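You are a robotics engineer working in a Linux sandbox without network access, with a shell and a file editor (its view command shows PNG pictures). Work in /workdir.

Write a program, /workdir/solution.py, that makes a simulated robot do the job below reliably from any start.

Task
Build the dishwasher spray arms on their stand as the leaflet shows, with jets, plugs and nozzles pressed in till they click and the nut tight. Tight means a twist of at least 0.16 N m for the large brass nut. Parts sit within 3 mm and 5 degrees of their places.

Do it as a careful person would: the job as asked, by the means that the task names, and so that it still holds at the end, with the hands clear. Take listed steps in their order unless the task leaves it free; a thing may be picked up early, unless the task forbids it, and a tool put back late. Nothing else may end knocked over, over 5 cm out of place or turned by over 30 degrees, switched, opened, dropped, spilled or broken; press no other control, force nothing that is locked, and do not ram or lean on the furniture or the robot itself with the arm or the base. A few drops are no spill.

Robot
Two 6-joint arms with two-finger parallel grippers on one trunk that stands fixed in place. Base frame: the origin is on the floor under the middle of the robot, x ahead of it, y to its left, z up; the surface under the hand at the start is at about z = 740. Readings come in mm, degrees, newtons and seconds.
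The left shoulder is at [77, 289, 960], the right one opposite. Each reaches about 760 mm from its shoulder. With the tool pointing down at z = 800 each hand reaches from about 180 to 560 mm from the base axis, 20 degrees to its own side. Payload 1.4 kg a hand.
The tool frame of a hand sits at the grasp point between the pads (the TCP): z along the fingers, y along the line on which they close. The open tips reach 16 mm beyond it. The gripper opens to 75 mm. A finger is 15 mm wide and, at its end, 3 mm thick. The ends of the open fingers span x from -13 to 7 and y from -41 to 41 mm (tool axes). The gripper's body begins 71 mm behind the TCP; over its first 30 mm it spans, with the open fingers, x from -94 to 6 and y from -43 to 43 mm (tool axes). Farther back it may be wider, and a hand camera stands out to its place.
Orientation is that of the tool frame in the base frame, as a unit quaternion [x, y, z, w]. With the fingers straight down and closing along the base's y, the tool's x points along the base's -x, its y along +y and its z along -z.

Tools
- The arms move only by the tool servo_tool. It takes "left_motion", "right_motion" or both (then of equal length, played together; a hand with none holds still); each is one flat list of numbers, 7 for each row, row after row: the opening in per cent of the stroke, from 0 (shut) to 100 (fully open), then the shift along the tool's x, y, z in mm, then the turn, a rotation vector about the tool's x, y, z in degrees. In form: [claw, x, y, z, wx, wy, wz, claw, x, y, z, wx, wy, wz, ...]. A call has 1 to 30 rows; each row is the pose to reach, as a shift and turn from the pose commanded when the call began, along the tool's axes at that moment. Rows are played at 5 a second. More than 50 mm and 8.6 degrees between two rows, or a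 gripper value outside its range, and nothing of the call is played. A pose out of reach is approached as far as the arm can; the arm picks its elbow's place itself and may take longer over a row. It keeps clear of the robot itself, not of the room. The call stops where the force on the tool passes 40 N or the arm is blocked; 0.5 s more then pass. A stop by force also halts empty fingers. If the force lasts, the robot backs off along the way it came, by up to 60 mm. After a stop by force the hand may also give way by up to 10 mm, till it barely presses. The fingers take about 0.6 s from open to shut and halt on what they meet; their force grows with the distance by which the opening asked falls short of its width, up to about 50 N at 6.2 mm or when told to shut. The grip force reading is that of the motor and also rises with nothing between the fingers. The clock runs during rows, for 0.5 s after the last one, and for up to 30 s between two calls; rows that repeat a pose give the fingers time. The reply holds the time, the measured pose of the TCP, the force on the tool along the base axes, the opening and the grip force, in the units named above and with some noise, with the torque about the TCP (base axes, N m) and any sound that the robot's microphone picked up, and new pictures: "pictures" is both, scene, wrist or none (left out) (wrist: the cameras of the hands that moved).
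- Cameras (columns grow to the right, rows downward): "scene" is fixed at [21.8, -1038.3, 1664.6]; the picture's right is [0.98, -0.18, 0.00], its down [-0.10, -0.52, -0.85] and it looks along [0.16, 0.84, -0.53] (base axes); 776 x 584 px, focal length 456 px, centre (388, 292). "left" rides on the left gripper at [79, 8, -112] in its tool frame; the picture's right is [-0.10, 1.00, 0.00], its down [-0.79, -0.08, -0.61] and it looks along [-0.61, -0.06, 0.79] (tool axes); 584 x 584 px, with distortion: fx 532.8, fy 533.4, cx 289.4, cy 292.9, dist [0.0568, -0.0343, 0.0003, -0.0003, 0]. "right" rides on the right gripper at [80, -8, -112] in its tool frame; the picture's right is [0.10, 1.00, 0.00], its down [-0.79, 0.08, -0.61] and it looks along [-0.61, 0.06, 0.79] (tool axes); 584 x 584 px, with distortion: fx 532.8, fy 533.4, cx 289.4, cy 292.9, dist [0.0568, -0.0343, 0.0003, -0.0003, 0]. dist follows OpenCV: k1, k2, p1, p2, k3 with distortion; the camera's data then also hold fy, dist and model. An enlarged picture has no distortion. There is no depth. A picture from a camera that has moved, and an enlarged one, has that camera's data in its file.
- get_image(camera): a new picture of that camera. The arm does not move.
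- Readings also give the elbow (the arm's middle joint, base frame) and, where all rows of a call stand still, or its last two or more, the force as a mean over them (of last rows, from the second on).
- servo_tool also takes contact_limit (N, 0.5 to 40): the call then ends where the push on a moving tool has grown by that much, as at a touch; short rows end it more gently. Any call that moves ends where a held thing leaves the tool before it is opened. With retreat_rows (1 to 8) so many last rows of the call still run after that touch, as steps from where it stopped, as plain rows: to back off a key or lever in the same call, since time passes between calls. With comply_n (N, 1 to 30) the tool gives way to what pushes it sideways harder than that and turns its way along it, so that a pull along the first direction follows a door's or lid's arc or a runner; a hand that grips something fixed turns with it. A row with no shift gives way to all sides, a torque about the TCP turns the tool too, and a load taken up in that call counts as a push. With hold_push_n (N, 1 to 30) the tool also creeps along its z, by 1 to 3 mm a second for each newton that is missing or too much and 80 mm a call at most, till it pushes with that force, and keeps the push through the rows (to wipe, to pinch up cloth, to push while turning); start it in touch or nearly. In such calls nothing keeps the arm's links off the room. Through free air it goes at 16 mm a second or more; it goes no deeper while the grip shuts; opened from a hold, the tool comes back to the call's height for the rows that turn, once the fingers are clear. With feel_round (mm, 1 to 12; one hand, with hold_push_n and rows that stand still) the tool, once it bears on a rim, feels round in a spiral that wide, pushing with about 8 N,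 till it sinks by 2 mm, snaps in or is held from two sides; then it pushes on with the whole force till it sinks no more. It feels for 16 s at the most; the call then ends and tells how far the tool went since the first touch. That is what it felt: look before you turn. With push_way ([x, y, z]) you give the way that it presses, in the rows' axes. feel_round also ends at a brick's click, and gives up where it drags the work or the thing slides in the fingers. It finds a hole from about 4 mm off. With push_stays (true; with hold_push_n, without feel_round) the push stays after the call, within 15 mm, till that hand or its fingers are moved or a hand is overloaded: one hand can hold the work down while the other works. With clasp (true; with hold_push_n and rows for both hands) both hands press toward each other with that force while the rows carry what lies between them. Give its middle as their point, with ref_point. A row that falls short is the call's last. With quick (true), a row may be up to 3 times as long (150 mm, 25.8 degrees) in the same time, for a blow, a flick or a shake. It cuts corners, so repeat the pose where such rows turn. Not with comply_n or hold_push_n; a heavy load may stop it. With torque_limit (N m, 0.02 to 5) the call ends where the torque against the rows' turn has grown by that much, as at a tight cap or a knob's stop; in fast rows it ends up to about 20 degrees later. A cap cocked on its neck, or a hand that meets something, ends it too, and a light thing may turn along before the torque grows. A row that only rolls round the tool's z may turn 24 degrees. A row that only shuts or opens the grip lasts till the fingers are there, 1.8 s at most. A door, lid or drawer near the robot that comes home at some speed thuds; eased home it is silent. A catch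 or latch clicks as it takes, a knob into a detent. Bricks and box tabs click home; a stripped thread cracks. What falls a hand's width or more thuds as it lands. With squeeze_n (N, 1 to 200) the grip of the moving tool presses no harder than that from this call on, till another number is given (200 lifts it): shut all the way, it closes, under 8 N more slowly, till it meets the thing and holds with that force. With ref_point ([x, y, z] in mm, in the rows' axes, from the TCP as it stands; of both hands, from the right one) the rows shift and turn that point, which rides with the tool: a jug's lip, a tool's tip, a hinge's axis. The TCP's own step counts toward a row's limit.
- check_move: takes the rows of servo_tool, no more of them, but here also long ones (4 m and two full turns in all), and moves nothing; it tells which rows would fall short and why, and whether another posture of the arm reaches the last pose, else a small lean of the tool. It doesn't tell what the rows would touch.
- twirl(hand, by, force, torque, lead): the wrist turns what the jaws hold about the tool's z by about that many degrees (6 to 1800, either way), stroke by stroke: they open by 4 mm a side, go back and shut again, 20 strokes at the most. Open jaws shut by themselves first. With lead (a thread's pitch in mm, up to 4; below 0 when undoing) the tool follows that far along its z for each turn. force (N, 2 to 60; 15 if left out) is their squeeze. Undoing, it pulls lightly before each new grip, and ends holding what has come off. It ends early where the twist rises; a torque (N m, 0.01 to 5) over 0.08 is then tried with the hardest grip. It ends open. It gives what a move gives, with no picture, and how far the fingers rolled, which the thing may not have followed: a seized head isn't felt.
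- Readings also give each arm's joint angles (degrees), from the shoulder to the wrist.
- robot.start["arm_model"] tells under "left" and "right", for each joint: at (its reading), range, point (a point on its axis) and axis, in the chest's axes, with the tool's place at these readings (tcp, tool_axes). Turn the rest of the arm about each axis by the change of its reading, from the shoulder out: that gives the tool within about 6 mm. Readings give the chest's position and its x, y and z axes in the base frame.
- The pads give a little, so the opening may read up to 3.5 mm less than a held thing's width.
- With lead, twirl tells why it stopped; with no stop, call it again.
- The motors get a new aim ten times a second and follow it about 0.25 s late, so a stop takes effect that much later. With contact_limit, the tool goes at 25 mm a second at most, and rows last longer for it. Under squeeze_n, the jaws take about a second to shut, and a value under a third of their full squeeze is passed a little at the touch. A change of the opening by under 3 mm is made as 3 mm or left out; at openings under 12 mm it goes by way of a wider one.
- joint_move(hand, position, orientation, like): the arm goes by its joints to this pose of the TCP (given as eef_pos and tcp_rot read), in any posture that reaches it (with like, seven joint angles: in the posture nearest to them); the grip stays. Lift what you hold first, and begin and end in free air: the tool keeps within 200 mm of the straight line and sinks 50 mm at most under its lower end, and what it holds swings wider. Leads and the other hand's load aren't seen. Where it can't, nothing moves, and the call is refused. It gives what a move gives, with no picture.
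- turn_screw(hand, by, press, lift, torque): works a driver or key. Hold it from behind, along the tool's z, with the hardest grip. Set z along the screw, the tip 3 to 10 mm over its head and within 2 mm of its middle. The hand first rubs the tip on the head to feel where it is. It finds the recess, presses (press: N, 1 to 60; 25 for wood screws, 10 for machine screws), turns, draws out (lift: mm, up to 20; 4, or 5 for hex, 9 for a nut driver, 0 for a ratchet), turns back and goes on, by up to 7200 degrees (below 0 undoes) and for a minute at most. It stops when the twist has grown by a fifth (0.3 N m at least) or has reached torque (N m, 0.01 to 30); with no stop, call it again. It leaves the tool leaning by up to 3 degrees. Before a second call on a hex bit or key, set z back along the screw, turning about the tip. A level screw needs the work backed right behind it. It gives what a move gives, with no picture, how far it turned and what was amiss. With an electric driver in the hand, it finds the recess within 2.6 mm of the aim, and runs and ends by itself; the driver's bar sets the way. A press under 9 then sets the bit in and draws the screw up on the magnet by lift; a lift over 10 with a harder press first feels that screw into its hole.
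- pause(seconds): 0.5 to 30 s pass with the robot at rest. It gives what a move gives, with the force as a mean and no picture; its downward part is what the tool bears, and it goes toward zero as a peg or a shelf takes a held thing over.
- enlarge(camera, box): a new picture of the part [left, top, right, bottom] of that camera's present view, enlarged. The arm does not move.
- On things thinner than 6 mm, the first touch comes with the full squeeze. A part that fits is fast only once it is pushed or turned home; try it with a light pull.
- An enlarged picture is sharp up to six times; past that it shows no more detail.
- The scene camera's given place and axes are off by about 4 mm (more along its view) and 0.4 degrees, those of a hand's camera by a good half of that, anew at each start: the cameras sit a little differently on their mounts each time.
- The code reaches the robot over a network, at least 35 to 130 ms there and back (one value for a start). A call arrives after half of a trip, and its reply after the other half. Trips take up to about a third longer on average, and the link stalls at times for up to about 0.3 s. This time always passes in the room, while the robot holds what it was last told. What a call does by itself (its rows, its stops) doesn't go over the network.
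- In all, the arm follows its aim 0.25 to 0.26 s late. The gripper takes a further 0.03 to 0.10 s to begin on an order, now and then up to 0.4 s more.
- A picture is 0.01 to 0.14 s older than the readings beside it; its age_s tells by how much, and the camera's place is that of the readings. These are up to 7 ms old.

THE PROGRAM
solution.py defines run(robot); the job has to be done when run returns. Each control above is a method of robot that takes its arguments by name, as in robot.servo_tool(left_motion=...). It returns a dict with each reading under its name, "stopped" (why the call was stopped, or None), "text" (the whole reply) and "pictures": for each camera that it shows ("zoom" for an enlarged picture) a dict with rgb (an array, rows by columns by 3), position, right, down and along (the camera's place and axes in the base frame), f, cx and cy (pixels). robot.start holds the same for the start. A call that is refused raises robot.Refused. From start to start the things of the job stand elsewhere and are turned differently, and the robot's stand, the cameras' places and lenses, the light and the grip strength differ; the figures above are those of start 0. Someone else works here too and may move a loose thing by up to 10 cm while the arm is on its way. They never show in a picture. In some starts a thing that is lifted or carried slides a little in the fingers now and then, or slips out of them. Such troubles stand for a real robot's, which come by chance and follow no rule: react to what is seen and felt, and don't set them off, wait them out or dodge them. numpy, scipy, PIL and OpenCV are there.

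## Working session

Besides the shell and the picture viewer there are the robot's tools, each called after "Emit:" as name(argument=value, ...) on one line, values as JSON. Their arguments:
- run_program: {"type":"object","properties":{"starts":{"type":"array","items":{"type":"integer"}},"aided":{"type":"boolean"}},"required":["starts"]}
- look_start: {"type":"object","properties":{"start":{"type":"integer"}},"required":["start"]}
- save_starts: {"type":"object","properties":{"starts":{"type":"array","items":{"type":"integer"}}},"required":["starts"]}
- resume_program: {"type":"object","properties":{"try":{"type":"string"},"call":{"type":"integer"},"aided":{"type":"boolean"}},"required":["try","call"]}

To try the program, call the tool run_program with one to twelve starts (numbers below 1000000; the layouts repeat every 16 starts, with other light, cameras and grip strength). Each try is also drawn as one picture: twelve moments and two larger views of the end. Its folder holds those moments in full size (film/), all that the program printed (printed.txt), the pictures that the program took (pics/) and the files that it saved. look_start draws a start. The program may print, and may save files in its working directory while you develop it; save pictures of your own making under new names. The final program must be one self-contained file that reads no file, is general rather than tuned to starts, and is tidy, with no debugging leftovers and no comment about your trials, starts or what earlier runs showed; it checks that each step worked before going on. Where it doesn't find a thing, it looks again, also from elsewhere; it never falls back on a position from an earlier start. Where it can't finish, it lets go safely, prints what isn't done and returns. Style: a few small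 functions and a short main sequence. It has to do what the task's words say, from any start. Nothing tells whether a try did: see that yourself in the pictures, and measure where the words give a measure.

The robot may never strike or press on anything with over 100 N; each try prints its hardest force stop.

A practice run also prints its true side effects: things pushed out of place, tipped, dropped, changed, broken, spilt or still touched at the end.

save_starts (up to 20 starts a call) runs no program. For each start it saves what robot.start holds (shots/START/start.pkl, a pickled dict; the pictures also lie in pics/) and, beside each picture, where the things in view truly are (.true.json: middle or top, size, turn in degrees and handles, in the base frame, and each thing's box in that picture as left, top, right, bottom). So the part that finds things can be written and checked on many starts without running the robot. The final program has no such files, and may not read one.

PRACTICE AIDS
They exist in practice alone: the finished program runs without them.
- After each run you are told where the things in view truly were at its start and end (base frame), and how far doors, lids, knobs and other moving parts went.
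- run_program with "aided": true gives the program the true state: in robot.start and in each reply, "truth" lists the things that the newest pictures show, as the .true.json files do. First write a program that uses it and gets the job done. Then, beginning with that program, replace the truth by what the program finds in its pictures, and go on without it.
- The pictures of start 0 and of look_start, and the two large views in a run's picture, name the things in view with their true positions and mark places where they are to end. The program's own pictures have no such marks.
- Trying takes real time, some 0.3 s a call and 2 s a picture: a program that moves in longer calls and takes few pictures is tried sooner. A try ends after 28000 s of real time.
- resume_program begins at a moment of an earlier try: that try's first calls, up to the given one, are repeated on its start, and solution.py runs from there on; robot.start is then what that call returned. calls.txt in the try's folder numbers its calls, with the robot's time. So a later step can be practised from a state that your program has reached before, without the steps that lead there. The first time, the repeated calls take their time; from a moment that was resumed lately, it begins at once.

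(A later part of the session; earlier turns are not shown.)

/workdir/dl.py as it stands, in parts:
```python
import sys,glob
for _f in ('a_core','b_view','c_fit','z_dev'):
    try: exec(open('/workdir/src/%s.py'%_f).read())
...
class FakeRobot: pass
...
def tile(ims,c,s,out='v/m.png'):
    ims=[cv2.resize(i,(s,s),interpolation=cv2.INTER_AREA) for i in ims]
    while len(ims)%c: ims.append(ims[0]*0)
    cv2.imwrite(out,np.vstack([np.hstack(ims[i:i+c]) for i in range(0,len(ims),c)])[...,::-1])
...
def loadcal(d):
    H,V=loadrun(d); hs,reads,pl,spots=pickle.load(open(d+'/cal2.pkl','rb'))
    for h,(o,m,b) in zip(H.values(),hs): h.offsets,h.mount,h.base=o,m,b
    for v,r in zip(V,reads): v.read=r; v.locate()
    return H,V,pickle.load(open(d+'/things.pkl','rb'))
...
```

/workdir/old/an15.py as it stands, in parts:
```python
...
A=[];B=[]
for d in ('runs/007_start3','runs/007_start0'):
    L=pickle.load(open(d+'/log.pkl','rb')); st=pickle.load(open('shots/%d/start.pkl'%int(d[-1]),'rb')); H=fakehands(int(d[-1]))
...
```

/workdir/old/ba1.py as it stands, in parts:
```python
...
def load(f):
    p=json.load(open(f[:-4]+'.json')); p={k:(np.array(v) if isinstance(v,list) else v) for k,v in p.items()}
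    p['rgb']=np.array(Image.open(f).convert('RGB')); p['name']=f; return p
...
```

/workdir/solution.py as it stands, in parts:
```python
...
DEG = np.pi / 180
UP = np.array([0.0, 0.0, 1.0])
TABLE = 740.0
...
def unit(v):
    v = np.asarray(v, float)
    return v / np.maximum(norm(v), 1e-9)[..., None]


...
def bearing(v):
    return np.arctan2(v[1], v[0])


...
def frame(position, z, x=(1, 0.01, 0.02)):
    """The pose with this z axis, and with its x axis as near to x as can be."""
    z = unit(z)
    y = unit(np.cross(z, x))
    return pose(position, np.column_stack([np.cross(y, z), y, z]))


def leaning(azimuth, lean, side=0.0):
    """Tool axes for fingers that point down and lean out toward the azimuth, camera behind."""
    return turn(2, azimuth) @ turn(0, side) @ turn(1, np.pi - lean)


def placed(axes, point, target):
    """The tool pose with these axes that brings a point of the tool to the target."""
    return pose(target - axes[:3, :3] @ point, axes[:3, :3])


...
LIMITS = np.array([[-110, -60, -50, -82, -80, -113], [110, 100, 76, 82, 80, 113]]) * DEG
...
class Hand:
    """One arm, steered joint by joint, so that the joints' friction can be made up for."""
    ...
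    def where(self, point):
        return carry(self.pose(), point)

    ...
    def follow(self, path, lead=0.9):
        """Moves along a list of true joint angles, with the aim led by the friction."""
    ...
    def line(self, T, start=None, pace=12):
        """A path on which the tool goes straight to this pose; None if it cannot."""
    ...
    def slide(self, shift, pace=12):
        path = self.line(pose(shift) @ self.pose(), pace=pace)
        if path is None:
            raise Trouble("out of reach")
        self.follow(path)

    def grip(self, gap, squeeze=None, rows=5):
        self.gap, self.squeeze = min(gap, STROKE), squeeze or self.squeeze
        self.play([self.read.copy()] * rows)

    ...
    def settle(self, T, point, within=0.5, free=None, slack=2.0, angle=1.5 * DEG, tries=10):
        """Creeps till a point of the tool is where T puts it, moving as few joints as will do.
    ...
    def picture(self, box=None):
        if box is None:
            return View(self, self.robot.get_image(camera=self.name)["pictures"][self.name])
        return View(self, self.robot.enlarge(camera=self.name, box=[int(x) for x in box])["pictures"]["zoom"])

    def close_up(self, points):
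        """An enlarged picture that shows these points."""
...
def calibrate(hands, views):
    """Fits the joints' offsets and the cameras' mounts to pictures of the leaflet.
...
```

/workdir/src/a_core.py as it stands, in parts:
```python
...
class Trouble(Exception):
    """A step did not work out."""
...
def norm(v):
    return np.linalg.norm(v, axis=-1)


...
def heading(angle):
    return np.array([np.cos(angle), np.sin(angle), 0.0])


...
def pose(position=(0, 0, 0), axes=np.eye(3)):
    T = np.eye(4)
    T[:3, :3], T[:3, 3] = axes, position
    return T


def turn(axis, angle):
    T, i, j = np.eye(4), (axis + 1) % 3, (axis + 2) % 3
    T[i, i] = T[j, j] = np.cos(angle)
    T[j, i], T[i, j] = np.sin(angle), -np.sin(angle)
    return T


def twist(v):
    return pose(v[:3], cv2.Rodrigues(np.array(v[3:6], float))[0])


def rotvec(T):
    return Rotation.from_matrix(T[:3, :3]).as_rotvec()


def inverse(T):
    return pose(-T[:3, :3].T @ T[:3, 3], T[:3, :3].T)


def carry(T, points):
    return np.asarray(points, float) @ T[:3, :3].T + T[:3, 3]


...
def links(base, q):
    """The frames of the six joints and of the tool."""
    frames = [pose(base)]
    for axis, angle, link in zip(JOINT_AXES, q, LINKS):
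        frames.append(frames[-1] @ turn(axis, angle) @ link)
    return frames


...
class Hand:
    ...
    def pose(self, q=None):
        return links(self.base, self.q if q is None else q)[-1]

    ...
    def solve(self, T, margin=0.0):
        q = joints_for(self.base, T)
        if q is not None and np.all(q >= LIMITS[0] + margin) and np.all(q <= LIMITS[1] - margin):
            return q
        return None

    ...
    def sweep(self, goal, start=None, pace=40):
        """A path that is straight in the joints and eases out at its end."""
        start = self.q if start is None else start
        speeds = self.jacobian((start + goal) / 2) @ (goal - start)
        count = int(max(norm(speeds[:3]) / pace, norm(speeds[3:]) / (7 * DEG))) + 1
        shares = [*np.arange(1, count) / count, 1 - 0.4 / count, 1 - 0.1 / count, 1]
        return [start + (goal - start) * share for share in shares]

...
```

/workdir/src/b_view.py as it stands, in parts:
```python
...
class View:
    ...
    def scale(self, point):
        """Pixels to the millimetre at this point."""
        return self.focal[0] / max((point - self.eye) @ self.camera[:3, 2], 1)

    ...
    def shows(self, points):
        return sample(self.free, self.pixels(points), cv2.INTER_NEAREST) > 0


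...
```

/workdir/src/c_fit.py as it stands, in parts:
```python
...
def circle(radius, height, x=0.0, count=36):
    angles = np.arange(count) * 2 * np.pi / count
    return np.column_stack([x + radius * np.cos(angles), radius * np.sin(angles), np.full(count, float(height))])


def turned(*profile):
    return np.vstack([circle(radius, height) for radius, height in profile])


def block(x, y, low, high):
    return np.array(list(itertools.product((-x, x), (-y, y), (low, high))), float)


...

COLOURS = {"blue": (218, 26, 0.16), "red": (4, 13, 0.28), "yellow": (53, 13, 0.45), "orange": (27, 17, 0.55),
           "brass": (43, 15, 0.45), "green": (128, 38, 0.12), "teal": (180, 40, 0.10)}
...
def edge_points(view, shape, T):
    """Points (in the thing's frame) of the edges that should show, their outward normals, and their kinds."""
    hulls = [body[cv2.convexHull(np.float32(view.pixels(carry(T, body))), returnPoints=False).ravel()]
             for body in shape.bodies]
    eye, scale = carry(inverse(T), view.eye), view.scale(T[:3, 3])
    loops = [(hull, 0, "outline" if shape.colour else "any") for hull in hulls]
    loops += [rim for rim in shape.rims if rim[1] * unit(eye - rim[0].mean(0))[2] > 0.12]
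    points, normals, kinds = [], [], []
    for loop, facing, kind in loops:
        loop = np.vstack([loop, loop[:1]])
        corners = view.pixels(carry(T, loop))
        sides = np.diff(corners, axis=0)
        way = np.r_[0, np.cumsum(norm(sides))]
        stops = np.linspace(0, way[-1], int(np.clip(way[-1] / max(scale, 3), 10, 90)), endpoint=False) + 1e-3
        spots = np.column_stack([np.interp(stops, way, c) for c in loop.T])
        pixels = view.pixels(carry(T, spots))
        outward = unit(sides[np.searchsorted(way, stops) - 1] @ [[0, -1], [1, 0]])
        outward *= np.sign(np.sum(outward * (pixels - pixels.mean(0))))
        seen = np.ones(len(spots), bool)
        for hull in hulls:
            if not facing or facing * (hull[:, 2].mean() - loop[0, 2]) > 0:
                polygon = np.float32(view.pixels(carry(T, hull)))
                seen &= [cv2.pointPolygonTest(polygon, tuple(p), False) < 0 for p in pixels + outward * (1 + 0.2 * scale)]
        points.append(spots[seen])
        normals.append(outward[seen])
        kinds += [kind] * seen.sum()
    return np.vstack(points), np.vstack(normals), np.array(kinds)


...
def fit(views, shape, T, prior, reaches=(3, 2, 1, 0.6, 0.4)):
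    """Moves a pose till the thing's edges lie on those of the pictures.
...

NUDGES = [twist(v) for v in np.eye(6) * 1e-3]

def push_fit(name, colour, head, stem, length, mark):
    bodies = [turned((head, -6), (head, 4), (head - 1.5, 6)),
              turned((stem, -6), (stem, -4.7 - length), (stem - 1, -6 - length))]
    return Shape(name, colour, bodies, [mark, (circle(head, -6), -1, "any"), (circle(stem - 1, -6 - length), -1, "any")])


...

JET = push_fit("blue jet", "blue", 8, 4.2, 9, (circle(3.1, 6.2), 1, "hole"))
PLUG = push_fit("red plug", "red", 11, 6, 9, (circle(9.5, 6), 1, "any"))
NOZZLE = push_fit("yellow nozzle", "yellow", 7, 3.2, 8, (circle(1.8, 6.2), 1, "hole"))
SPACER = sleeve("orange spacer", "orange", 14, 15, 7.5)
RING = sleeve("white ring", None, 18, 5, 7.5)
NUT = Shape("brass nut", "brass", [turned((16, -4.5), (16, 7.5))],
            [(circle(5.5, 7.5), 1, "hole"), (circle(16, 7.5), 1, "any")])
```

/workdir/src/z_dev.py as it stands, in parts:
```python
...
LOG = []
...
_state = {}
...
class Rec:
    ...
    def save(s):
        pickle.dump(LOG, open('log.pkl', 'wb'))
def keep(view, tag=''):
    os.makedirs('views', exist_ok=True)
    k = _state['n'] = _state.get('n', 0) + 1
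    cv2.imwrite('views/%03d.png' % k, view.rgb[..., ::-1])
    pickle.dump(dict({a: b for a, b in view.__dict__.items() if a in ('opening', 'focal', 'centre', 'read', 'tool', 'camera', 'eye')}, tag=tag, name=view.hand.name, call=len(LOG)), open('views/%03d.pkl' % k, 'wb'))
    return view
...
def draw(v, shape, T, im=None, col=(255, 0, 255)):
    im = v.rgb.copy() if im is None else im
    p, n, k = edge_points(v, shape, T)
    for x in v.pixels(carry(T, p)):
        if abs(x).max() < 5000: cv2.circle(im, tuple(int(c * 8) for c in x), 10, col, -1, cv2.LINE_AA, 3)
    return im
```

View /workdir/v/m.png

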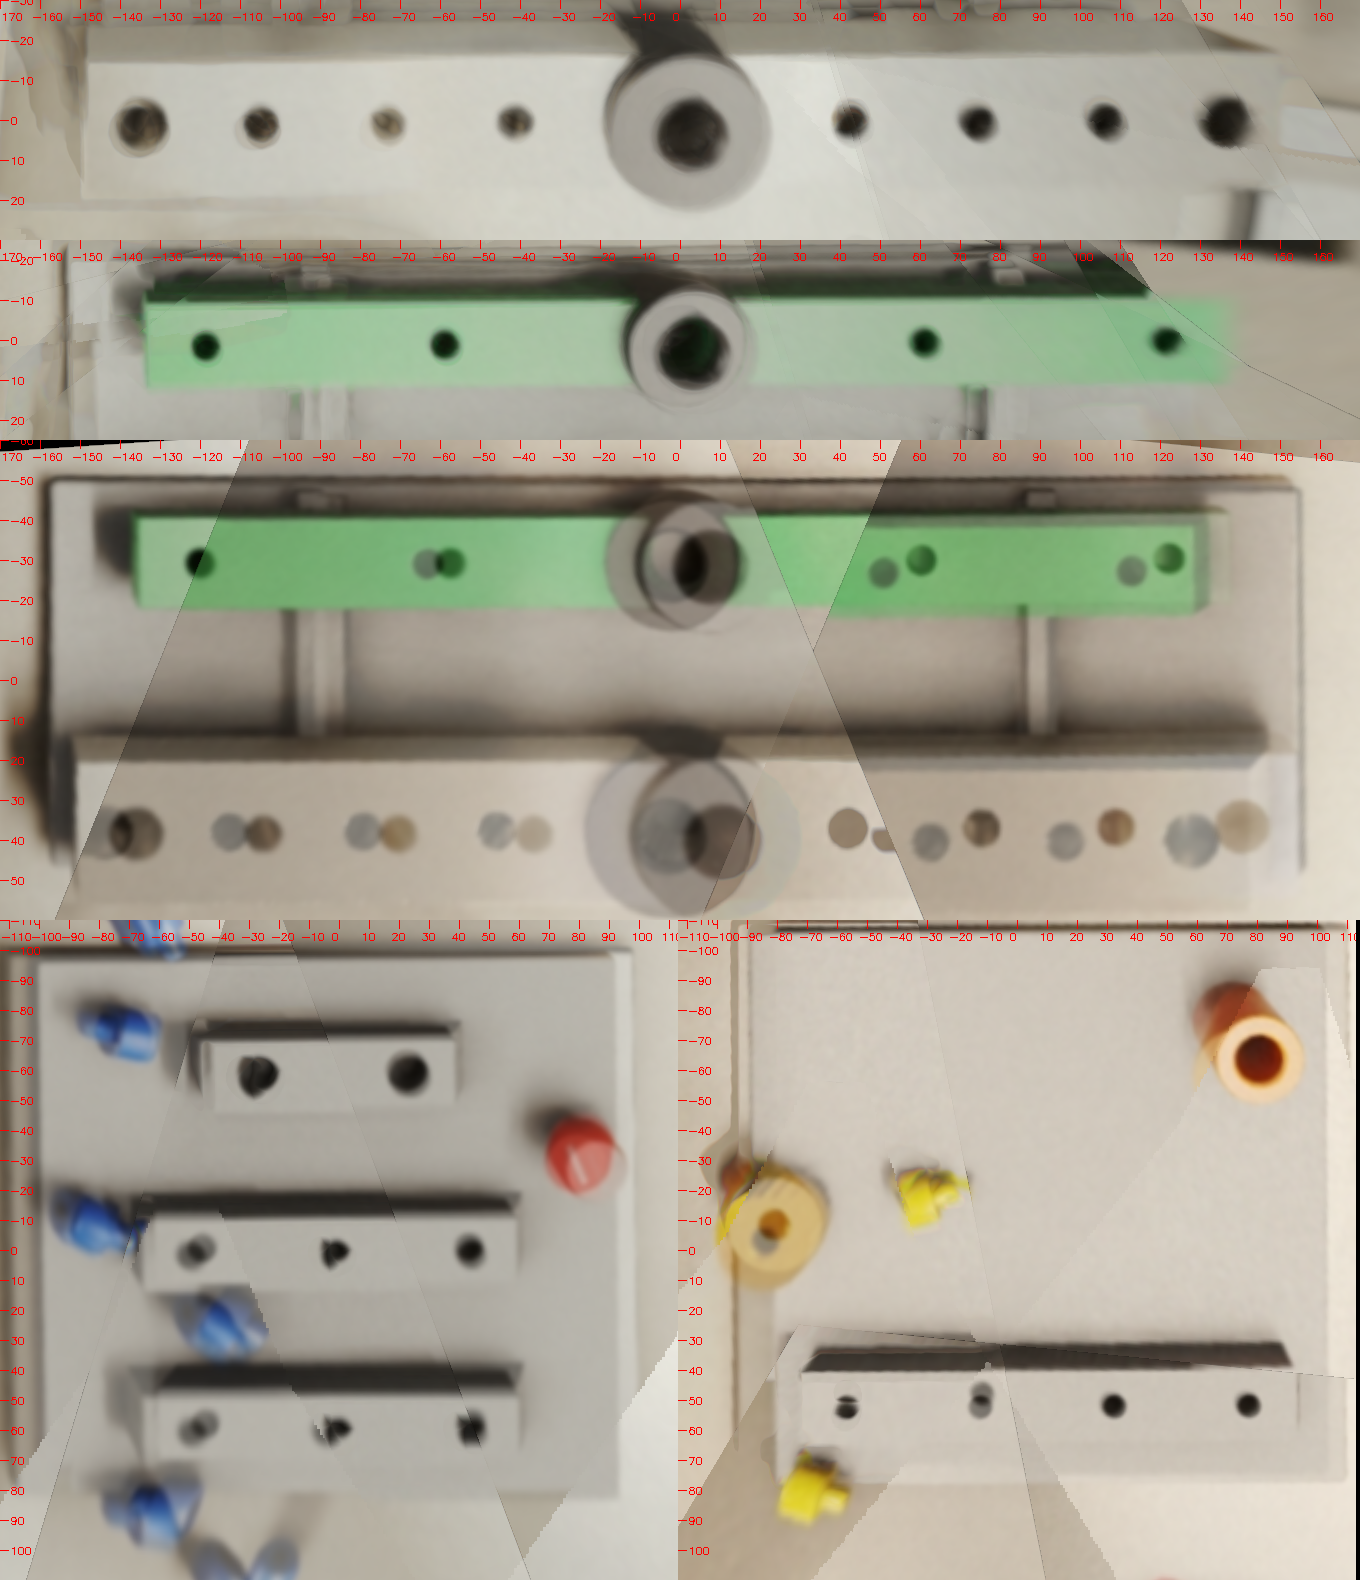

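```bash
cd /workdir; python - <<'E'
s=open('src/c_fit.py').read()
a=s.index('def block'); b=s.index('COLOURS =')
s=s[:a]+'''def block(x, y, low, high, middle=0.0):
    return np.array(list(itertools.product((-x, x), (middle - y, middle + y), (low, high))), float)


class Shape:
    """A thing's looks: convex bodies, of which the first `coloured` have its colour, and rims.

    A rim is a loop of points, whether it faces up or down, and "hole" if it is darker inside.
    """

    def __init__(self, name, colour, bodies, rims=(), coloured=9, width=None, holes=()):
        self.name, self.colour, self.bodies, self.rims, self.holes = name, colour, bodies, list(rims), holes
        self.coloured = coloured if colour else 0
        self.cloud = np.vstack(bodies)
        self.radius = norm(self.cloud[:, :2]).max()
        self.bottom, self.top = self.cloud[:, 2].min(), self.cloud[:, 2].max()
        self.width = width or 2 * self.radius


'''+s[b:]
s=s.replace('''    loops = [(hull, 0, "outline" if shape.colour else "any") for hull in hulls]
''','''    loops = [(hull, 0, "outline" if i < shape.coloured else "any") for i, hull in enumerate(hulls)]
''')
s=s.replace('''            if not facing or facing * (hull[:, 2].mean() - loop[0, 2]) > 0:
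''','''            above = hull[:, 2].mean() - loop[:, 2].mean()
            if facing * above > 0 if facing else above > -12:
''')
s=s.replace("NUDGES = [twist(v) for v in np.eye(6) * 1e-3]\n\n","NUDGES = [twist(v) for v in np.eye(6) * 1e-3]\n\n\n")
s=s.replace('''JET = push_fit(''','''def spray_arm(name, colour, length, width, half, hub, holes):
    """Holes are (place along the bar, radius, the part that belongs there)."""
    holes = [(way * x, radius, part) for x, radius, part in holes for way in (-1, 1)]
    face = half - 2
    rims = [(circle(radius, face, x), 1, "hole") for x, radius, _ in holes]
    rims += [(circle(hub, half), 1, "any"), (circle(8.5, half), 1, "hole"),
             (block(length / 2, width / 2, face, face)[[0, 2, 6, 4]], 1, "any")]
    bodies = [block(length / 2, width / 2, -face, face), turned((hub, -half), (hub, half))]
    return Shape(name, colour, bodies, rims, 1, 2 * hub, [(np.array([x, 0, face]), part) for x, _, part in holes])


def board(name, bars):
    """Bars are (place across the board, length, the holes' radius, the holes' places)."""
    rims = [(circle(radius, 20, x) + (0, y, 0), 1, "hole") for y, _, radius, places in bars for x in places]
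    return Shape(name, None, [block(100, 95, 0, 8)] + [block(length / 2, 12, 8, 20, y) for y, length, _, _ in bars], rims)


JET = push_fit(''')
s=s.rstrip()+'''
STAND = Shape("stand", "teal", [turned((78, 0), (78, 12), (76, 14)), turned((20, 20), (20, 40)),
                                turned((6.7, 40), (6.7, 127), (4.7, 130)), turned((3.9, 130), (3.9, 144), (3, 145))],
              [(circle(20, 40), 1, "any"), (circle(26, 14), 1, "any")], 1)
WASH_ARM = spray_arm("steel wash arm", None, 300, 32, 11, 20, [(42, 4.5, JET), (74, 4.5, JET), (106, 4.5, JET), (136, 6.3, PLUG)])
RINSE_ARM = spray_arm("green rinse arm", "green", 270, 22, 8, 16, [(60, 3.5, NOZZLE), (120, 3.5, NOZZLE)])
JET_BOARD = board("jet board", [(-55, 80, 6.5, (-25, 25)), (5, 122, 4.7, (-45, 0, 45)), (65, 122, 4.7, (-45, 0, 45))])
NOZZLE_BOARD = board("nozzle board", [(65, 166, 3.8, (-67.5, -22.5, 22.5, 67.5))])
'''
open('src/c_fit.py','w').write(s)
E
cat > t.py <<'E'
exec(open('dl.py').read())
def near(T0,ps,rs):
    return lambda T: np.r_[(T[:3,3]-T0[:3,3])/ps, rotvec(T@inverse(T0))/(np.array(rs)*DEG)]
ims=[]
for n in (0,3):
    H,V,th=loadcal('runs/007_start%d'%n)
    g=lambda k:[t for t in th if k in t['name']][0]
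    for k,sh,i in (('stand',STAND,24),('steel wash',WASH_ARM,27),('green',RINSE_ARM,29 if n==0 else 28)):
        t=g(k); c=np.array(t['centre']); 
        if sh is STAND: c[2]=740
        T0=pose(c)@turn(2,t['yaw']*DEG); tt=time.time()
        T,s=fit([V[i]],sh,T0,near(T0,(5,5,3),(1,1,3)),(5,3,2,1,.6))
        print(n,k,T[:3,3]-c,rotvec(T@inverse(T0))/DEG,'%.2f %.2fs'%(s,time.time()-tt)); ims.append(draw(V[i],sh,T))
tile(ims,3,584)
E
python t.py
```

```text
0 stand [ 2.55  0.41 -0.95] [-1.11 -0.25 -1.02] 0.71 0.09s
0 steel wash [ 2.26  0.74 -0.92] [-0.53 -2.93 -0.48] 0.54 0.09s
0 green [ 1.18 -0.08  0.16] [ 0.03  1.97 -0.09] 0.58 0.08s
3 stand [ 3.69 -2.36 -3.4 ] [-0.35 -1.02  0.07] 0.64 0.15s
3 steel wash [ 3.02 -1.42 -2.31] [-0.32 -3.53 -0.34] 0.58 0.11s
3 green [ 1.13 -0.89 -2.19] [0.71 2.02 0.02] 0.55 0.09s
```

View /workdir/v/m.png

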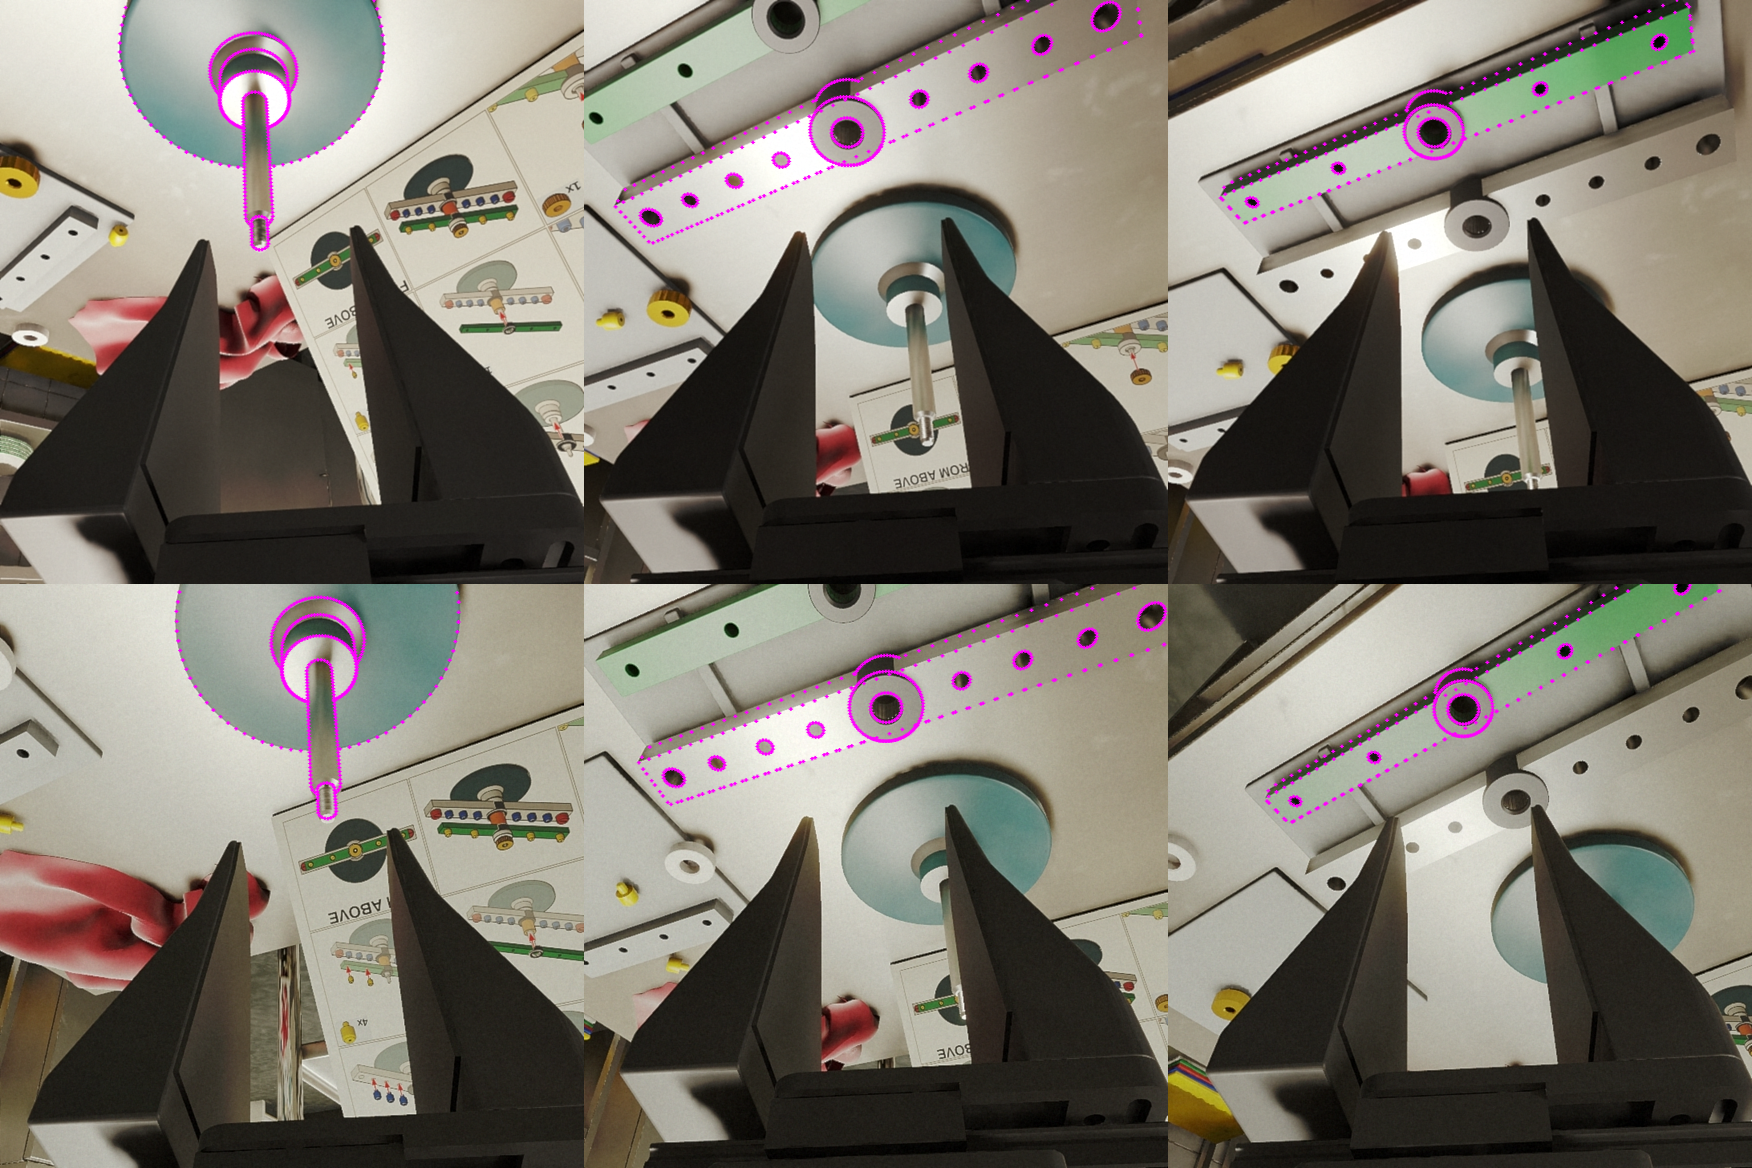

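```bash
cd /workdir; cat >> dl.py <<'E'
def near0(T0,ps,rs):
    return lambda T: np.r_[(T[:3,3]-T0[:3,3])/ps, rotvec(T@inverse(T0))/(np.array(rs)*DEG)]
E
cat > an17.py <<'E'
exec(open('dl.py').read())
def arm(colour,length,half,holes):
    def mk(p):
        width,face,low,hub,bore,r1,r2,x0,dx,x3=p
        hs=[(x0,r1),(x0+dx,r1),(x0+2*dx,r1),(x3,r2)] if colour is None else [(x0,r1),(x3,r1)]
        rims=[(circle(r,face,w*x),1,'hole') for x,r in hs for w in(-1,1)]+[(circle(hub,half),1,'any'),(circle(bore,half),1,'hole'),(block(length/2,width/2,face,face)[[0,2,6,4]],1,'any')]
        return Shape('a',colour,[block(length/2,width/2,low,face),turned((hub,-half),(hub,half))],rims,1)
    return mk
def stand(p):
    R,h,ch,rb,hb,rs,hs,rsp,top,rt=p
    return Shape("stand","teal",[turned((R,0),(R,h-ch),(R-ch,h)),turned((rb,20),(rb,hb)),turned((rsp,hb),(rsp,top-3),(rsp-2,top)),turned((rt,top),(rt,144),(rt-1,145))],[(circle(rb,hb),1,'any'),(circle(rs,hs),1,'any')],1)
runs=[loadcal(d) for d in ('runs/007_start0','runs/007_start3','runs/008_start1','runs/008_start5','runs/008_start6','runs/008_start12')]
for key,mk,p,steps in (('steel wash',arm(None,300,11,0),[32,8,-11,20,8.5,4.5,6.3,42,32,136],[1,1,2,.5,.5,.25,.25,.5,.3,.5]),('green',arm('green',270,8,0),[22,6,-8,16,8.5,3.5,0,60,0,120],[1,1,2,.5,.5,.25,0,.5,0,.5]),('stand',stand,[78,14,2,20,40,26,14,6.7,130,3.9],[.5,1,1,.5,1,.5,1,.25,1,.25])):
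    cases=[]; p=np.array(p,float); sh=mk(p)
    for H,V,th in runs:
        t=[t for t in th if key in t['name']][0]; c=np.array(t['centre'])
        if key=='stand': c[2]=740
        T0=pose(c)@turn(2,t['yaw']*DEG)
        for v in V:
            if v.tag not in('leaf','leaf2') and v.shows(carry(T0,edge_points(v,sh,T0)[0])).mean()>.7 and (c-v.eye)@v.camera[:3,2]>50:
                T,s=fit([v],sh,T0,near0(T0,(5,5,3),(.3,.3,3)),(5,3,2,1,.6))
                cases.append((s*v.scale(c)**.5,v,T,T0))
    cases=sorted(cases,key=lambda c:-c[0])[:16]
    def sc(p):
        sh=mk(p); return np.mean([fit([v],sh,T,near0(T0,(5,5,2),(.3,.3,3)),(1.2,.5,.3))[1] for _,v,T,T0 in cases])
    best=sc(p)
    for f in (1,1,.5):
        for i,st in enumerate(steps):
            for w in (1,-1) if st else ():
                for rep in range(3):
                    q=p.copy(); q[i]+=w*st*f; s=sc(q)
                    if s<=best: break
                    p,best=q,s
    print(key,len(cases),p,best,flush=True)
E
nohup python an17.py > an17.txt 2>&1 &
cat > src/d_world.py <<'E'


# ---------------------------------------------------------------- keeping clear of things

class Thing:
    def __init__(self, shape, T):
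        self.shape, self.T, self.fitted = shape, T, False

    @property
    def place(self):
        return self.T[:3, 3]

    def solids(self):
        """Boxes and cylinders as (inverse pose, half sizes, radius of the upright edges)."""
        for body in self.shape.bodies:
            low, high = body.min(0), body.max(0)
            rounding = 0 if len(body) == 8 else (high - low)[0] / 2
            yield inverse(self.T @ pose((low + high) / 2)), (high - low) / 2 - (rounding, rounding, 0), rounding

    def balls(self):
        """Balls (x, y, z, radius) that stand for the thing while it is carried."""
        radius = (self.shape.top - self.shape.bottom) / 2
        if self.shape.holes:
            return np.array([(x, 0, 0, radius + 4) for x in np.arange(-1, 1.01, 0.125) * self.shape.radius])
        return np.array([(0, 0, self.shape.bottom + radius, max(radius, self.shape.radius))])


FINGER_BALLS = np.array([(x, thick / 2, z, thick / 2) for z, thick, count in (
    (14, 3, 2), (9, 4, 3), (3, 5, 4), (-5, 7, 4), (-15, 10, 5), (-28, 16, 5), (-43, 22, 4), (-58, 28, 4))
    for x in np.linspace(z - 15 + thick * 0.6, 7.5 - thick / 2, count)])
BODY_BALLS = np.array([(x, y, -83, 16) for x in (-82, -57, -32, -7) for y in (-31, -10, 10, 31)]
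                      + [(x, y, -122, 32) for x in (-70, -20) for y in (-22, 22)] + [(-44, 0, -166, 45), (35, 0, -125, 24)])


def hand_balls(hand, gap, load=None):
    balls = [(FINGER_BALLS + (0, gap / 2, 0, 0)) * (1, side, 1, 1) for side in (-1, 1)]
    balls += [BODY_BALLS, [(84, 8 * hand.side, -118, 26)]]
    if load:
        own = load.balls()
        balls.append(np.column_stack([carry(load.T, own[:, :3]), own[:, 3]]))
    return np.vstack(balls)


class Room:
    """The distances between a hand and some things, the table among them."""

    def __init__(self, things, hand, gap=None, load=None):
        self.hand, self.balls = hand, hand_balls(hand, hand.gap if gap is None else gap, load)
        solids = [solid for thing in things for solid in thing.solids()]
        self.poses, self.halves, self.roundings = (np.array(column) for column in zip(*solids))
        self.spans = norm(self.halves) + self.roundings

    def gaps(self, q):
        frames = links(self.hand.base, q)
        elbow, wrist = frames[2][:3, 3], frames[3][:3, 3]
        points = np.vstack([carry(frames[6], self.balls[:, :3]), wrist, 0.7 * wrist + 0.3 * elbow, 0.4 * wrist + 0.6 * elbow])
        middle = carry(frames[6], (0, 0, -60))
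        near = norm(self.poses[:, :3, :3] @ middle + self.poses[:, :3, 3]) < self.spans + 260
        poses = self.poses[near]
        local = abs(poses[:, :3, :3] @ points.T + poses[:, :3, 3:]) - self.halves[near, :, None]
        side = np.hypot(*np.maximum(local[:, :2], 0).transpose(1, 0, 2)) - self.roundings[near, None]
        distance = np.hypot(np.maximum(side, 0), np.maximum(local[:, 2], 0)) + np.minimum(np.maximum(side, local[:, 2]), 0)
        return (distance - np.r_[self.balls[:, 3], 45, 45, 45]).min(1)

    def clearance(self, *path):
        return min(self.gaps(q).min() for q in path)

    def route(self, start, goal, margin=14):
        """A path between two postures that goes up as far as it must."""
        hand, ends = self.hand, [(q, self.clearance(q)) for q in (start, goal)]

        def clear(a, b):
            tools = [hand.pose(q) for q in (a, b)]
            count = int(max(norm(tools[0][:3, 3] - tools[1][:3, 3]) / 18, abs(a - b).max() / (5 * DEG))) + 1
            return all(self.clearance(q) > min(margin, *(free - 1.5 + abs(q - end).max() * 100 for end, free in ends))
                       for q in np.linspace(a, b, count + 1)[1:])

        def raised(q):
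            T, back = hand.pose(q), -heading(q[0])
            lifts = [hand.solve(pose(UP * up + back * out) @ T)
                     for up, out in ((30, 0), (60, 0), (50, 40), (100, 30), (100, 90), (150, 90), (60, 140), (190, 170))]
            lifts += [q - np.eye(6)[1] * angle * DEG for angle in (10, 25)]
            return [q] + [lift for lift in lifts if lift is not None and clear(q, lift)]

        if clear(start, goal):
            return hand.sweep(goal, start)
        pairs = itertools.product(raised(start), raised(goal))
        for a, b in sorted(pairs, key=lambda pair: abs(np.diff([start, *pair, goal], axis=0)).max(1).sum()):
            if clear(a, b):
                return hand.sweep(a, start, 25)[:-2] + hand.sweep(b, a)[:-2] + hand.sweep(goal, b, 25)
        raise Trouble(f"the {hand.name} arm finds no clear way")


def slab(name, T, x, y, low, high):
    return Thing(Shape(name, None, [block(x, y, low, high)]), T)
E
sleep 200; cat an17.txt
```

```text
steel wash 16 [ 34.     7.   -11.    19.75   9.     4.25   6.3   42.    32.   136.  ] 0.7796358762143243
green 16 [ 21.5    4.    -9.    15.75   9.     3.5    0.    60.     0.   120.  ] 0.739561910292681
```

```bash
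cd /workdir; cat an17.txt | tail -1; python - <<'E'
s=open('src/c_fit.py').read()
s=s.replace("face = half - 2","face = half - 4").replace('(circle(8.5, half), 1, "hole")','(circle(9, half), 1, "hole")').replace("block(length / 2, width / 2, -face, face), turned","block(length / 2, width / 2, -half, face), turned")
s=s.replace('None, 300, 32, 11, 20, [(42, 4.5, JET), (74, 4.5, JET), (106, 4.5, JET)','None, 300, 34, 11, 20, [(42, 4.4, JET), (74, 4.4, JET), (106, 4.4, JET)')
open('src/c_fit.py','w').write(s)
E
cat > src/e_skill.py <<'E'


# ---------------------------------------------------------------- handling

PINCH = np.array([2.0, 0.0, 11.0])      # where the fingertips hold small things


def near(T0, shift, tilt, axes=np.eye(3)):
    """A prior that keeps a pose near T0, with these spreads (mm, degrees) along the given axes."""
    def errors(T):
        R = T[:3, :3] @ T0[:3, :3].T
        spin = np.array([R[2, 1] - R[1, 2], R[0, 2] - R[2, 0], R[1, 0] - R[0, 1]]) / 2
        return np.r_[(T[:3, 3] - T0[:3, 3]) @ axes / shift, spin @ axes / DEG / tilt]
    return errors


def up(T, height):
    return pose(UP * height) @ T


class Job:
    def __init__(self, robot):
        self.hands = [Hand(robot, name) for name in ("left", "right")]
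        self.things = [slab("table", pose((600, 0, TABLE)), 900, 900, -40, 0)]

    def all(self, shape):
        return [thing for thing in self.things if thing.shape is shape]

    def room(self, hand, *skip, gap=None):
        return Room([thing for thing in self.things if thing is not hand.load and thing not in skip], hand, gap, hand.load)

    def travel(self, hand, q, *skip):
        if q is None:
            raise Trouble("out of reach")
        hand.follow(self.room(hand, *skip).route(hand.q, q))

    def park(self, hand):
        q = hand.solve(pose((250, 440 * hand.side, 1000)) @ leaning(0.5 * hand.side, 0))
        if abs(q - hand.q).max() > 5 * DEG:
            self.travel(hand, q)

    def use(self, hand):
        for other in self.hands:
            if other is not hand:
                self.park(other)

    def refit(self, hand, thing, shift=(4, 4, 2), tilt=(5, 5, 5), points=None):
        view = hand.close_up(carry(thing.T, thing.shape.cloud * 1.1 + np.sign(thing.shape.cloud) * 6) if points is None else points)
        T, score = fit([view], thing.shape, thing.T, near(thing.T, shift, tilt), (5, 3, 2, 1, 0.6, 0.4))
        note("refit", thing.shape.name, T[:3, 3], T[:3, 3] - thing.place, rotvec(T @ inverse(thing.T)) / DEG, score); show(view, (thing.shape, T))
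        thing.T = T
        return score

    def refit_load(self, hand):
        thing, tool = hand.load, hand.pose()
        T0 = tool @ thing.T
        view = hand.close_up(carry(T0, block(1, 1, -1, 1) * min(thing.shape.radius * 1.2 + 8, 45)))
        T, score = fit([view], thing.shape, T0, near(T0, (3, 0.7, 3), (0.7, 4, 0.7), tool[:3, :3]))
        note("load", thing.shape.name, carry(inverse(view.tool), T[:3, 3]), thing.T[:3, 3], rotvec(inverse(view.tool) @ T @ inverse(thing.T)) / DEG, score); show(view, (thing.shape, T))
        thing.T = inverse(view.tool) @ T
        return score

    def grasps(self, hand, thing, leans):
        """The ways in which a hand can take a thing: (cost, lean, tool pose in the thing's frame)."""
        shape, found = thing.shape, []
        room = self.room(hand, thing, gap=shape.width + 12)
        pinch = PINCH if shape.top < 7.9 else np.array([0, 0, 6.0])
        level = bearing(thing.T[2, :3]) if thing.T[2, 2] ** 2 < 0.97 else 0
        spins = (0, 180) if shape.holes else range(0, 360, 15) if thing.T[2, 2] ** 2 > 0.8 else (0, 180, 12, -12, 168, 192)
        for lean, spin in itertools.product(leans, spins):
            grasp = placed(leaning(spin * DEG + level * (not shape.holes), lean * DEG), pinch, UP * (shape.top - 6) / 2)
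            T = thing.T @ grasp
            if T[2, 2] > -0.5 or abs(T[2, 1]) > 0.3:
                continue
            for rise in (0, 1.5, 3, 4.5):
                q, above = hand.solve(up(T, rise), 4 * DEG), hand.solve(up(T, 45), 2 * DEG)
                if q is None or above is None:
                    break
                gaps = np.r_[room.gaps(q), room.gaps(0.6 * q + 0.4 * above)]
                if gaps.min() > 0.3:
                    found.append((np.sum(np.exp(-gaps / 2)) + 0.15 * rise + strain(q), lean, inverse(thing.T) @ up(T, rise)))
                    break
        return sorted(found, key=lambda way: way[0])

    def pick(self, hand, thing, grasp):
        shape = thing.shape
        self.use(hand)
        hand.gap = shape.width + 12
        self.travel(hand, hand.solve(up(thing.T @ grasp, 45)))
        axes = (thing.T @ grasp)[:3, :3]
        self.refit(hand, thing)
        T = thing.T @ grasp
        hand.follow(hand.line(up(T, 18)))
        e1 = hand.settle(up(T, 18), PINCH, 1.2, UP, 3)
        hand.follow(hand.line(up(T, 2), pace=6))
        note("lands", (hand.pose() - T)[:3, 3])
        e2 = hand.settle(T, PINCH, 1.0, T[:3, 1], 2, tries=5)
        note("settled", e1, e2, (hand.pose() - T)[:3, 3])
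        hand.grip(0, 200)
        held = inverse(hand.pose()) @ thing.T
        held[1, 3] = 0
        note("gripped", hand.opening, (hand.pose() - T)[:3, 3], held[:3, 3])
        thing.T, hand.load = held, thing
        hand.slide(UP * 40)
        self.refit_load(hand)

    def settings(self, hand, held, place, azimuths, heights, skip, gap):
        """The ways to bring a held thing upright to a place: (cost, the thing's pose there)."""
        room, found = self.room(hand, *skip, gap=gap), []
        room.balls = hand_balls(hand, gap)
        for azimuth in azimuths:
            goal = pose(place) @ turn(2, azimuth - bearing(inverse(held)[:3, 1]) + np.pi / 2)
            path = [hand.solve(up(goal, height) @ inverse(held), 4 * DEG) for height in heights]
            if all(q is not None for q in path):
                free = room.clearance(*path)
                if free > 0:
                    found.append((np.exp(-free / 4) + max(strain(q) for q in path), goal))
        return sorted(found, key=lambda way: way[0])

    def release(self, hand, away=45):
        thing = hand.load
        thing.T, hand.load = hand.pose() @ thing.T, None
        hand.grip(thing.shape.width + 12)
        hand.slide(unit(UP - hand.pose()[:3, 2]) * away)


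def strain(q):
    """Grows as the joints near their limits."""
    return np.sum(np.exp(-np.minimum(q - LIMITS[0], LIMITS[1] - q) / (7 * DEG)))
E
cat >> src/z_dev.py <<'E'

def show(v, *pairs, text=''):
    im = v.rgb.copy()
    for sh, T in pairs: draw(v, sh, T, im)
    keep(v, [(sh.name, T) for sh, T in pairs])
    cv2.putText(im, '%d c%d %s' % (_state['n'], len(LOG) + _state.get('base', 0), text), (5, 22), 0, 0.7, (255, 0, 0), 2)
    cv2.imwrite('views/%03d.jpg' % _state['n'], im[..., ::-1])
def truth(key=''):
    for n, k, o in LOG[::-1]:
        if n in ('get_image', 'enlarge'):
            return [t for t in o.get('truth', []) if re.search(key, t['name']) and 'board' not in t['name'] and t['centre'][2] > 700]
def tr(key):
    note('TRUTH', *['%s %s y%d t%d;' % (t['name'].split()[-2][:4] + t['name'].split()[-1], [int(x) for x in t['centre']], t['yaw'], t['tilt']) for t in truth(key)])
class _P(pickle.Pickler):
    def persistent_id(s, o):
        if isinstance(o, Rec): return 'robot'
        if isinstance(o, Shape):
            for k, v in globals().items():
                if v is o: return k
        if isinstance(o, type) and globals().get(o.__name__) is o and o.__name__ != 'Rec': return o.__name__
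def checkpoint(job, name):
    call = len(LOG) + _state.get('base', 0)
    with open('cp_%s.pkl' % name, 'wb') as f: _P(f).dump((job, call))
    note('CHECKPOINT', name, 'call', call)
def restore(robot, f):
    class U(pickle.Unpickler):
        def persistent_load(s, k): return robot if k == 'robot' else globals()[k]
    job, _state['base'] = U(open(f, 'rb')).load()
    return job
E
cat > src/x4.py <<'E'
def looking(hand, eye, target, roll):
    camera = frame(eye, np.subtract(target, eye), np.cross(UP, np.subtract(target, eye))) @ turn(2, roll) @ turn(0, -0.17)
    return hand.solve(camera @ inverse(hand.mount), 2 * DEG)
def leaflet_poses(hand, target):
    out = []
    for x, y, z, roll in ((300, 60, 1120, 0), (330, 260, 1100, 75), (420, 160, 1030, -40), (330, -20, 1020, -80), (430, 10, 1120, 45), (360, 330, 1000, 0), (260, 160, 1060, 100), (400, 230, 1150, -90)):
        for shrink in (1, 0.8, 0.6, 0.3):
            q = looking(hand, (x, hand.side * y, z), target, roll * hand.side * shrink * DEG)
            if q is not None and hand.pose(q)[2, 3] > 915:
                out.append(q); break
    return sorted(out, key=lambda q: q[5])
def setup(rb):
    job = Job(rb); views = []
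    for h in job.hands:
        job.use(h)
        for q in leaflet_poses(h, (760, 110, 860)):
            h.follow(h.sweep(q)); views.append(keep(h.picture(), 'leaf'))
    (distance, normal), spots = calibrate(job.hands, views)
    middle = np.median(spots, 0)
    job.things.append(slab('leaflet', frame(middle, normal, UP), 190, 260, -3, 20))
    return job
E
cat > src/x5.py <<'E'
def from_truth(job, rb):
    SH = {'jet': JET, 'plug': PLUG, 'nozzle': NOZZLE, 'spacer': SPACER, 'ring': RING, 'nut': NUT, 'stand': STAND, 'wash arm': WASH_ARM, 'rinse arm': RINSE_ARM, 'jet board': JET_BOARD}
    seen = {}
    for t in rb.start['truth'] + [t for n, k, o in LOG for t in o.get('truth', [])]: seen[t['name'], tuple(t['centre'])] = t
    for t in seen.values():
        for k, sh in SH.items():
            if t['name'].endswith(k) and t['centre'][2] > 700:
                T = pose(t['centre']) @ turn(2, t['yaw'] * DEG) @ turn(1, t['tilt'] * DEG) @ pose((0, 0, -(sh.top + sh.bottom) / 2))
                job.things.append(Thing(sh, T)); note(t['name'], t['centre'], t['yaw'], t['tilt'])
def plan_thread(job, thing, seat):
    stand = job.all(STAND)[0]; best = []
    for hand in job.hands:
        ways = job.grasps(hand, thing, range(-40, 50, 5))
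        for lean in set(w[1] for w in ways):
            cost, _, grasp = [w for w in ways if w[1] == lean][0]
            s = job.settings(hand, inverse(grasp), stand.place + UP * seat, np.arange(0, 360, 10) * DEG, np.linspace(3, 160 - seat - thing.shape.bottom, 4), [thing], thing.shape.width + 12)
            if s: best.append((cost + s[0][0], hand, lean, grasp, s[0][1]))
    best.sort(key=lambda b: b[0]); note('plans', [(round(b[0], 2), b[1].name, b[2]) for b in best])
    return best[0]
def thread(job, thing, seat):
    stand = job.all(STAND)[0]; shape = thing.shape
    cost, hand, lean, grasp, goal = plan_thread(job, thing, seat)
    job.pick(hand, thing, grasp); tr(shape.name[-4:])
    def tool(height):
        return pose(stand.place + UP * height, goal[:3, :3]) @ inverse(thing.T)
    hover = 145 - shape.bottom + 12
    job.travel(hand, hand.solve(tool(hover)))
    job.refit_load(hand)
    job.refit(hand, stand, (2, 2, 2), (0.3, 0.3, 0.1), carry(stand.T, block(25, 25, 60, 150)))
    note('settle', hand.settle(tool(hover - 6), thing.place, 1.0, UP, 2.5)); show(hand.close_up(carry(stand.T, block(25, 25, 110, 170))), (STAND, stand.T), (shape, hand.pose() @ thing.T)); tr(shape.name[-4:] + '|stand')
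    for height in (130, 100, 70, seat + 2):
        if height < seat + 2: continue
        hand.follow(hand.line(tool(height), pace=6))
        note('down', height, hand.where(thing.place) - stand.place, hand.reply[hand.name + '_wrist_force'])
        show(hand.picture()); tr(shape.name[-4:] + '|stand')
    job.release(hand)
    job.refit(hand, thing); tr(shape.name[-4:] + '|stand')
    thing.fitted = True
def run(robot):
    rb = Rec(robot, 1200)
    try:
        job = setup(rb); from_truth(job, rb)
        job.things.append(Thing(NOZZLE_BOARD, pose((468, -348, 740)) @ turn(2, -90 * DEG)))
        checkpoint(job, 'cal')
        thread(job, job.all(RING)[0], 45); checkpoint(job, 'ring')
        thread(job, job.all(WASH_ARM)[0], 61); checkpoint(job, 'arm')
    finally:
        rb.save()
E
cat > mk.sh <<'E'
#!/bin/bash
cd /workdir; cat src/[a-w]_*.py src/z_dev.py $(for x in "$@"; do echo src/$x.py; done) > solution.py; python -m py_compile solution.py
E
chmod +x mk.sh; ./mk.sh x4 x5
sed -i "s/for _f in ('a_core','b_view','c_fit','z_dev'):/for _f in [x[13:-3] for x in sorted(glob.glob('\/workdir\/src\/?_*.py'))]:/" dl.py
cat > t.py <<'E'
exec(open('dl.py').read()); exec(open('src/x4.py').read()); exec(open('src/x5.py').read())
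def note(*a): print(*a)
r=FakeRobot(); r.start=pickle.load(open('/workdir/shots/0/start.pkl','rb')); r.start['truth']=pickle.load(open('runs/007_start0/things.pkl','rb'))
job=Job(r); from_truth(job,r); t=time.time()
for sh,seat in((RING,45),(WASH_ARM,61)):
    b=plan_thread(job,job.all(sh)[0],seat); print(time.time()-t)
    h=b[1]; q=h.solve(up(job.all(sh)[0].T@b[3],45)); p=job.room(h).route(h.q,q); print(len(p),q/DEG,time.time()-t)
E
python t.py
```

```text
stand 16 [ 77.5   12.     2.    20.    36.    25.75  13.     6.7  126.     3.77] 0.803259615094943
spray arm stand [532.0, -80.0, 812.0] 69.0 0
white bearing ring [462.0, -483.0, 745.0] -6.0 0
steel wash arm [388.0, -60.0, 765.0] -90.0 0
orange spacer [407.0, -417.0, 763.0] 139.0 0
green rinse arm [325.0, -60.0, 762.0] -90.0 0
white bearing ring [596.0, -492.0, 745.0] -46.0 0
blue wash jet [502.0, 267.0, 756.0] -151.0 90
red end plug [433.0, 153.0, 758.0] -26.0 0
red end plug [332.0, 195.0, 750.0] 69.0 59
yellow rinse nozzle [335.0, -339.0, 747.0] 101.0 90
yellow rinse nozzle [359.0, -438.0, 747.0] 58.0 90
yellow rinse nozzle [562.0, -270.0, 755.0] -163.0 90
yellow rinse nozzle [463.0, -312.0, 755.0] 164.0 90
large brass nut [471.0, -257.0, 755.0] 147.0 0
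wash jet board [471.0, 233.0, 750.0] -93.0 0
blue wash jet [600.0, 256.0, 748.0] 111.0 90
blue wash jet [566.0, 290.0, 756.0] -176.0 90
blue wash jet [468.0, 311.0, 756.0] -156.0 90
blue wash jet [401.0, 307.0, 756.0] -170.0 90
blue wash jet [368.0, 296.0, 748.0] -42.0 90
plans [(np.float64(1.18), 'right', -40), (np.float64(1.25), 'right', -35), (np.float64(1.25), 'right', 45), (np.float64(1.3), 'right', 40), (np.float64(1.35), 'right', -30), (np.float64(1.51), 'right', -25), (np.float64(1.6), 'right', 35), (np.float64(1.78), 'right', -20), (np.float64(1.79), 'right', 30), (np.float64(2.35), 'right', -15)]
1.5950376987457275
21 [-44.02  55.01  -7.36  49.03  39.53  79.58] 1.6115453243255615
plans [(np.float64(0.02), 'right', 45), (np.float64(0.04), 'right', 40), (np.float64(0.06), 'left', 45), (np.float64(0.09), 'right', 35), (np.float64(0.28), 'right', 30), (np.float64(0.31), 'left', 40), (np.float64(0.67), 'right', 25), (np.float64(1.14), 'right', -20)]
2.425100088119507
17 [ 24.47  26.72  27.    13.78  40.06 -57.23] 2.4390745162963867
```

```bash
cd /workdir; python - <<'E'
s=open('src/c_fit.py').read()
a=s.index('STAND = '); b=s.index('WASH_ARM = ')
s=s[:a]+'''STAND = Shape("stand", "teal", [turned((77.7, 0), (77.7, 10), (75.7, 12)), turned((20, 18), (20, 36)),
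                                turned((6.7, 36), (6.7, 123), (4.7, 126)), turned((3.8, 126), (3.8, 144), (3, 145))],
              [(circle(20, 36), 1, "any"), (circle(26, 12.5), 1, "any")], 1)
'''+s[b:]
open('src/c_fit.py','w').write(s)
E
sed -i 's/\[0\], 45)/[0], 41)/; s/\[0\], 61)/[0], 57)/' src/x5.py; ./mk.sh x4 x5
cat > sh.py <<'E'
import sys,glob,cv2,numpy as np
d=sorted(glob.glob('/workdir/runs/%s*'%sys.argv[1]))[0]; fs=sorted(glob.glob(d+'/views/*.jpg'))
sel=[]
for a in sys.argv[4:]:
    lo,_,hi=a.partition('-'); sel+=list(range(int(lo),int(hi or lo)+1))
if sel: fs=[f for f in fs if int(f[-7:-4]) in sel]
c,s=int(sys.argv[2]),int(sys.argv[3]); ims=[cv2.resize(cv2.imread(f),(s,s),interpolation=cv2.INTER_AREA) for f in fs]
while len(ims)%c: ims.append(ims[0]*0)
cv2.imwrite('/workdir/v/m.png',np.vstack([np.hstack(ims[i:i+c]) for i in range(0,len(ims),c)]))
E
```

```text
(no output)
```

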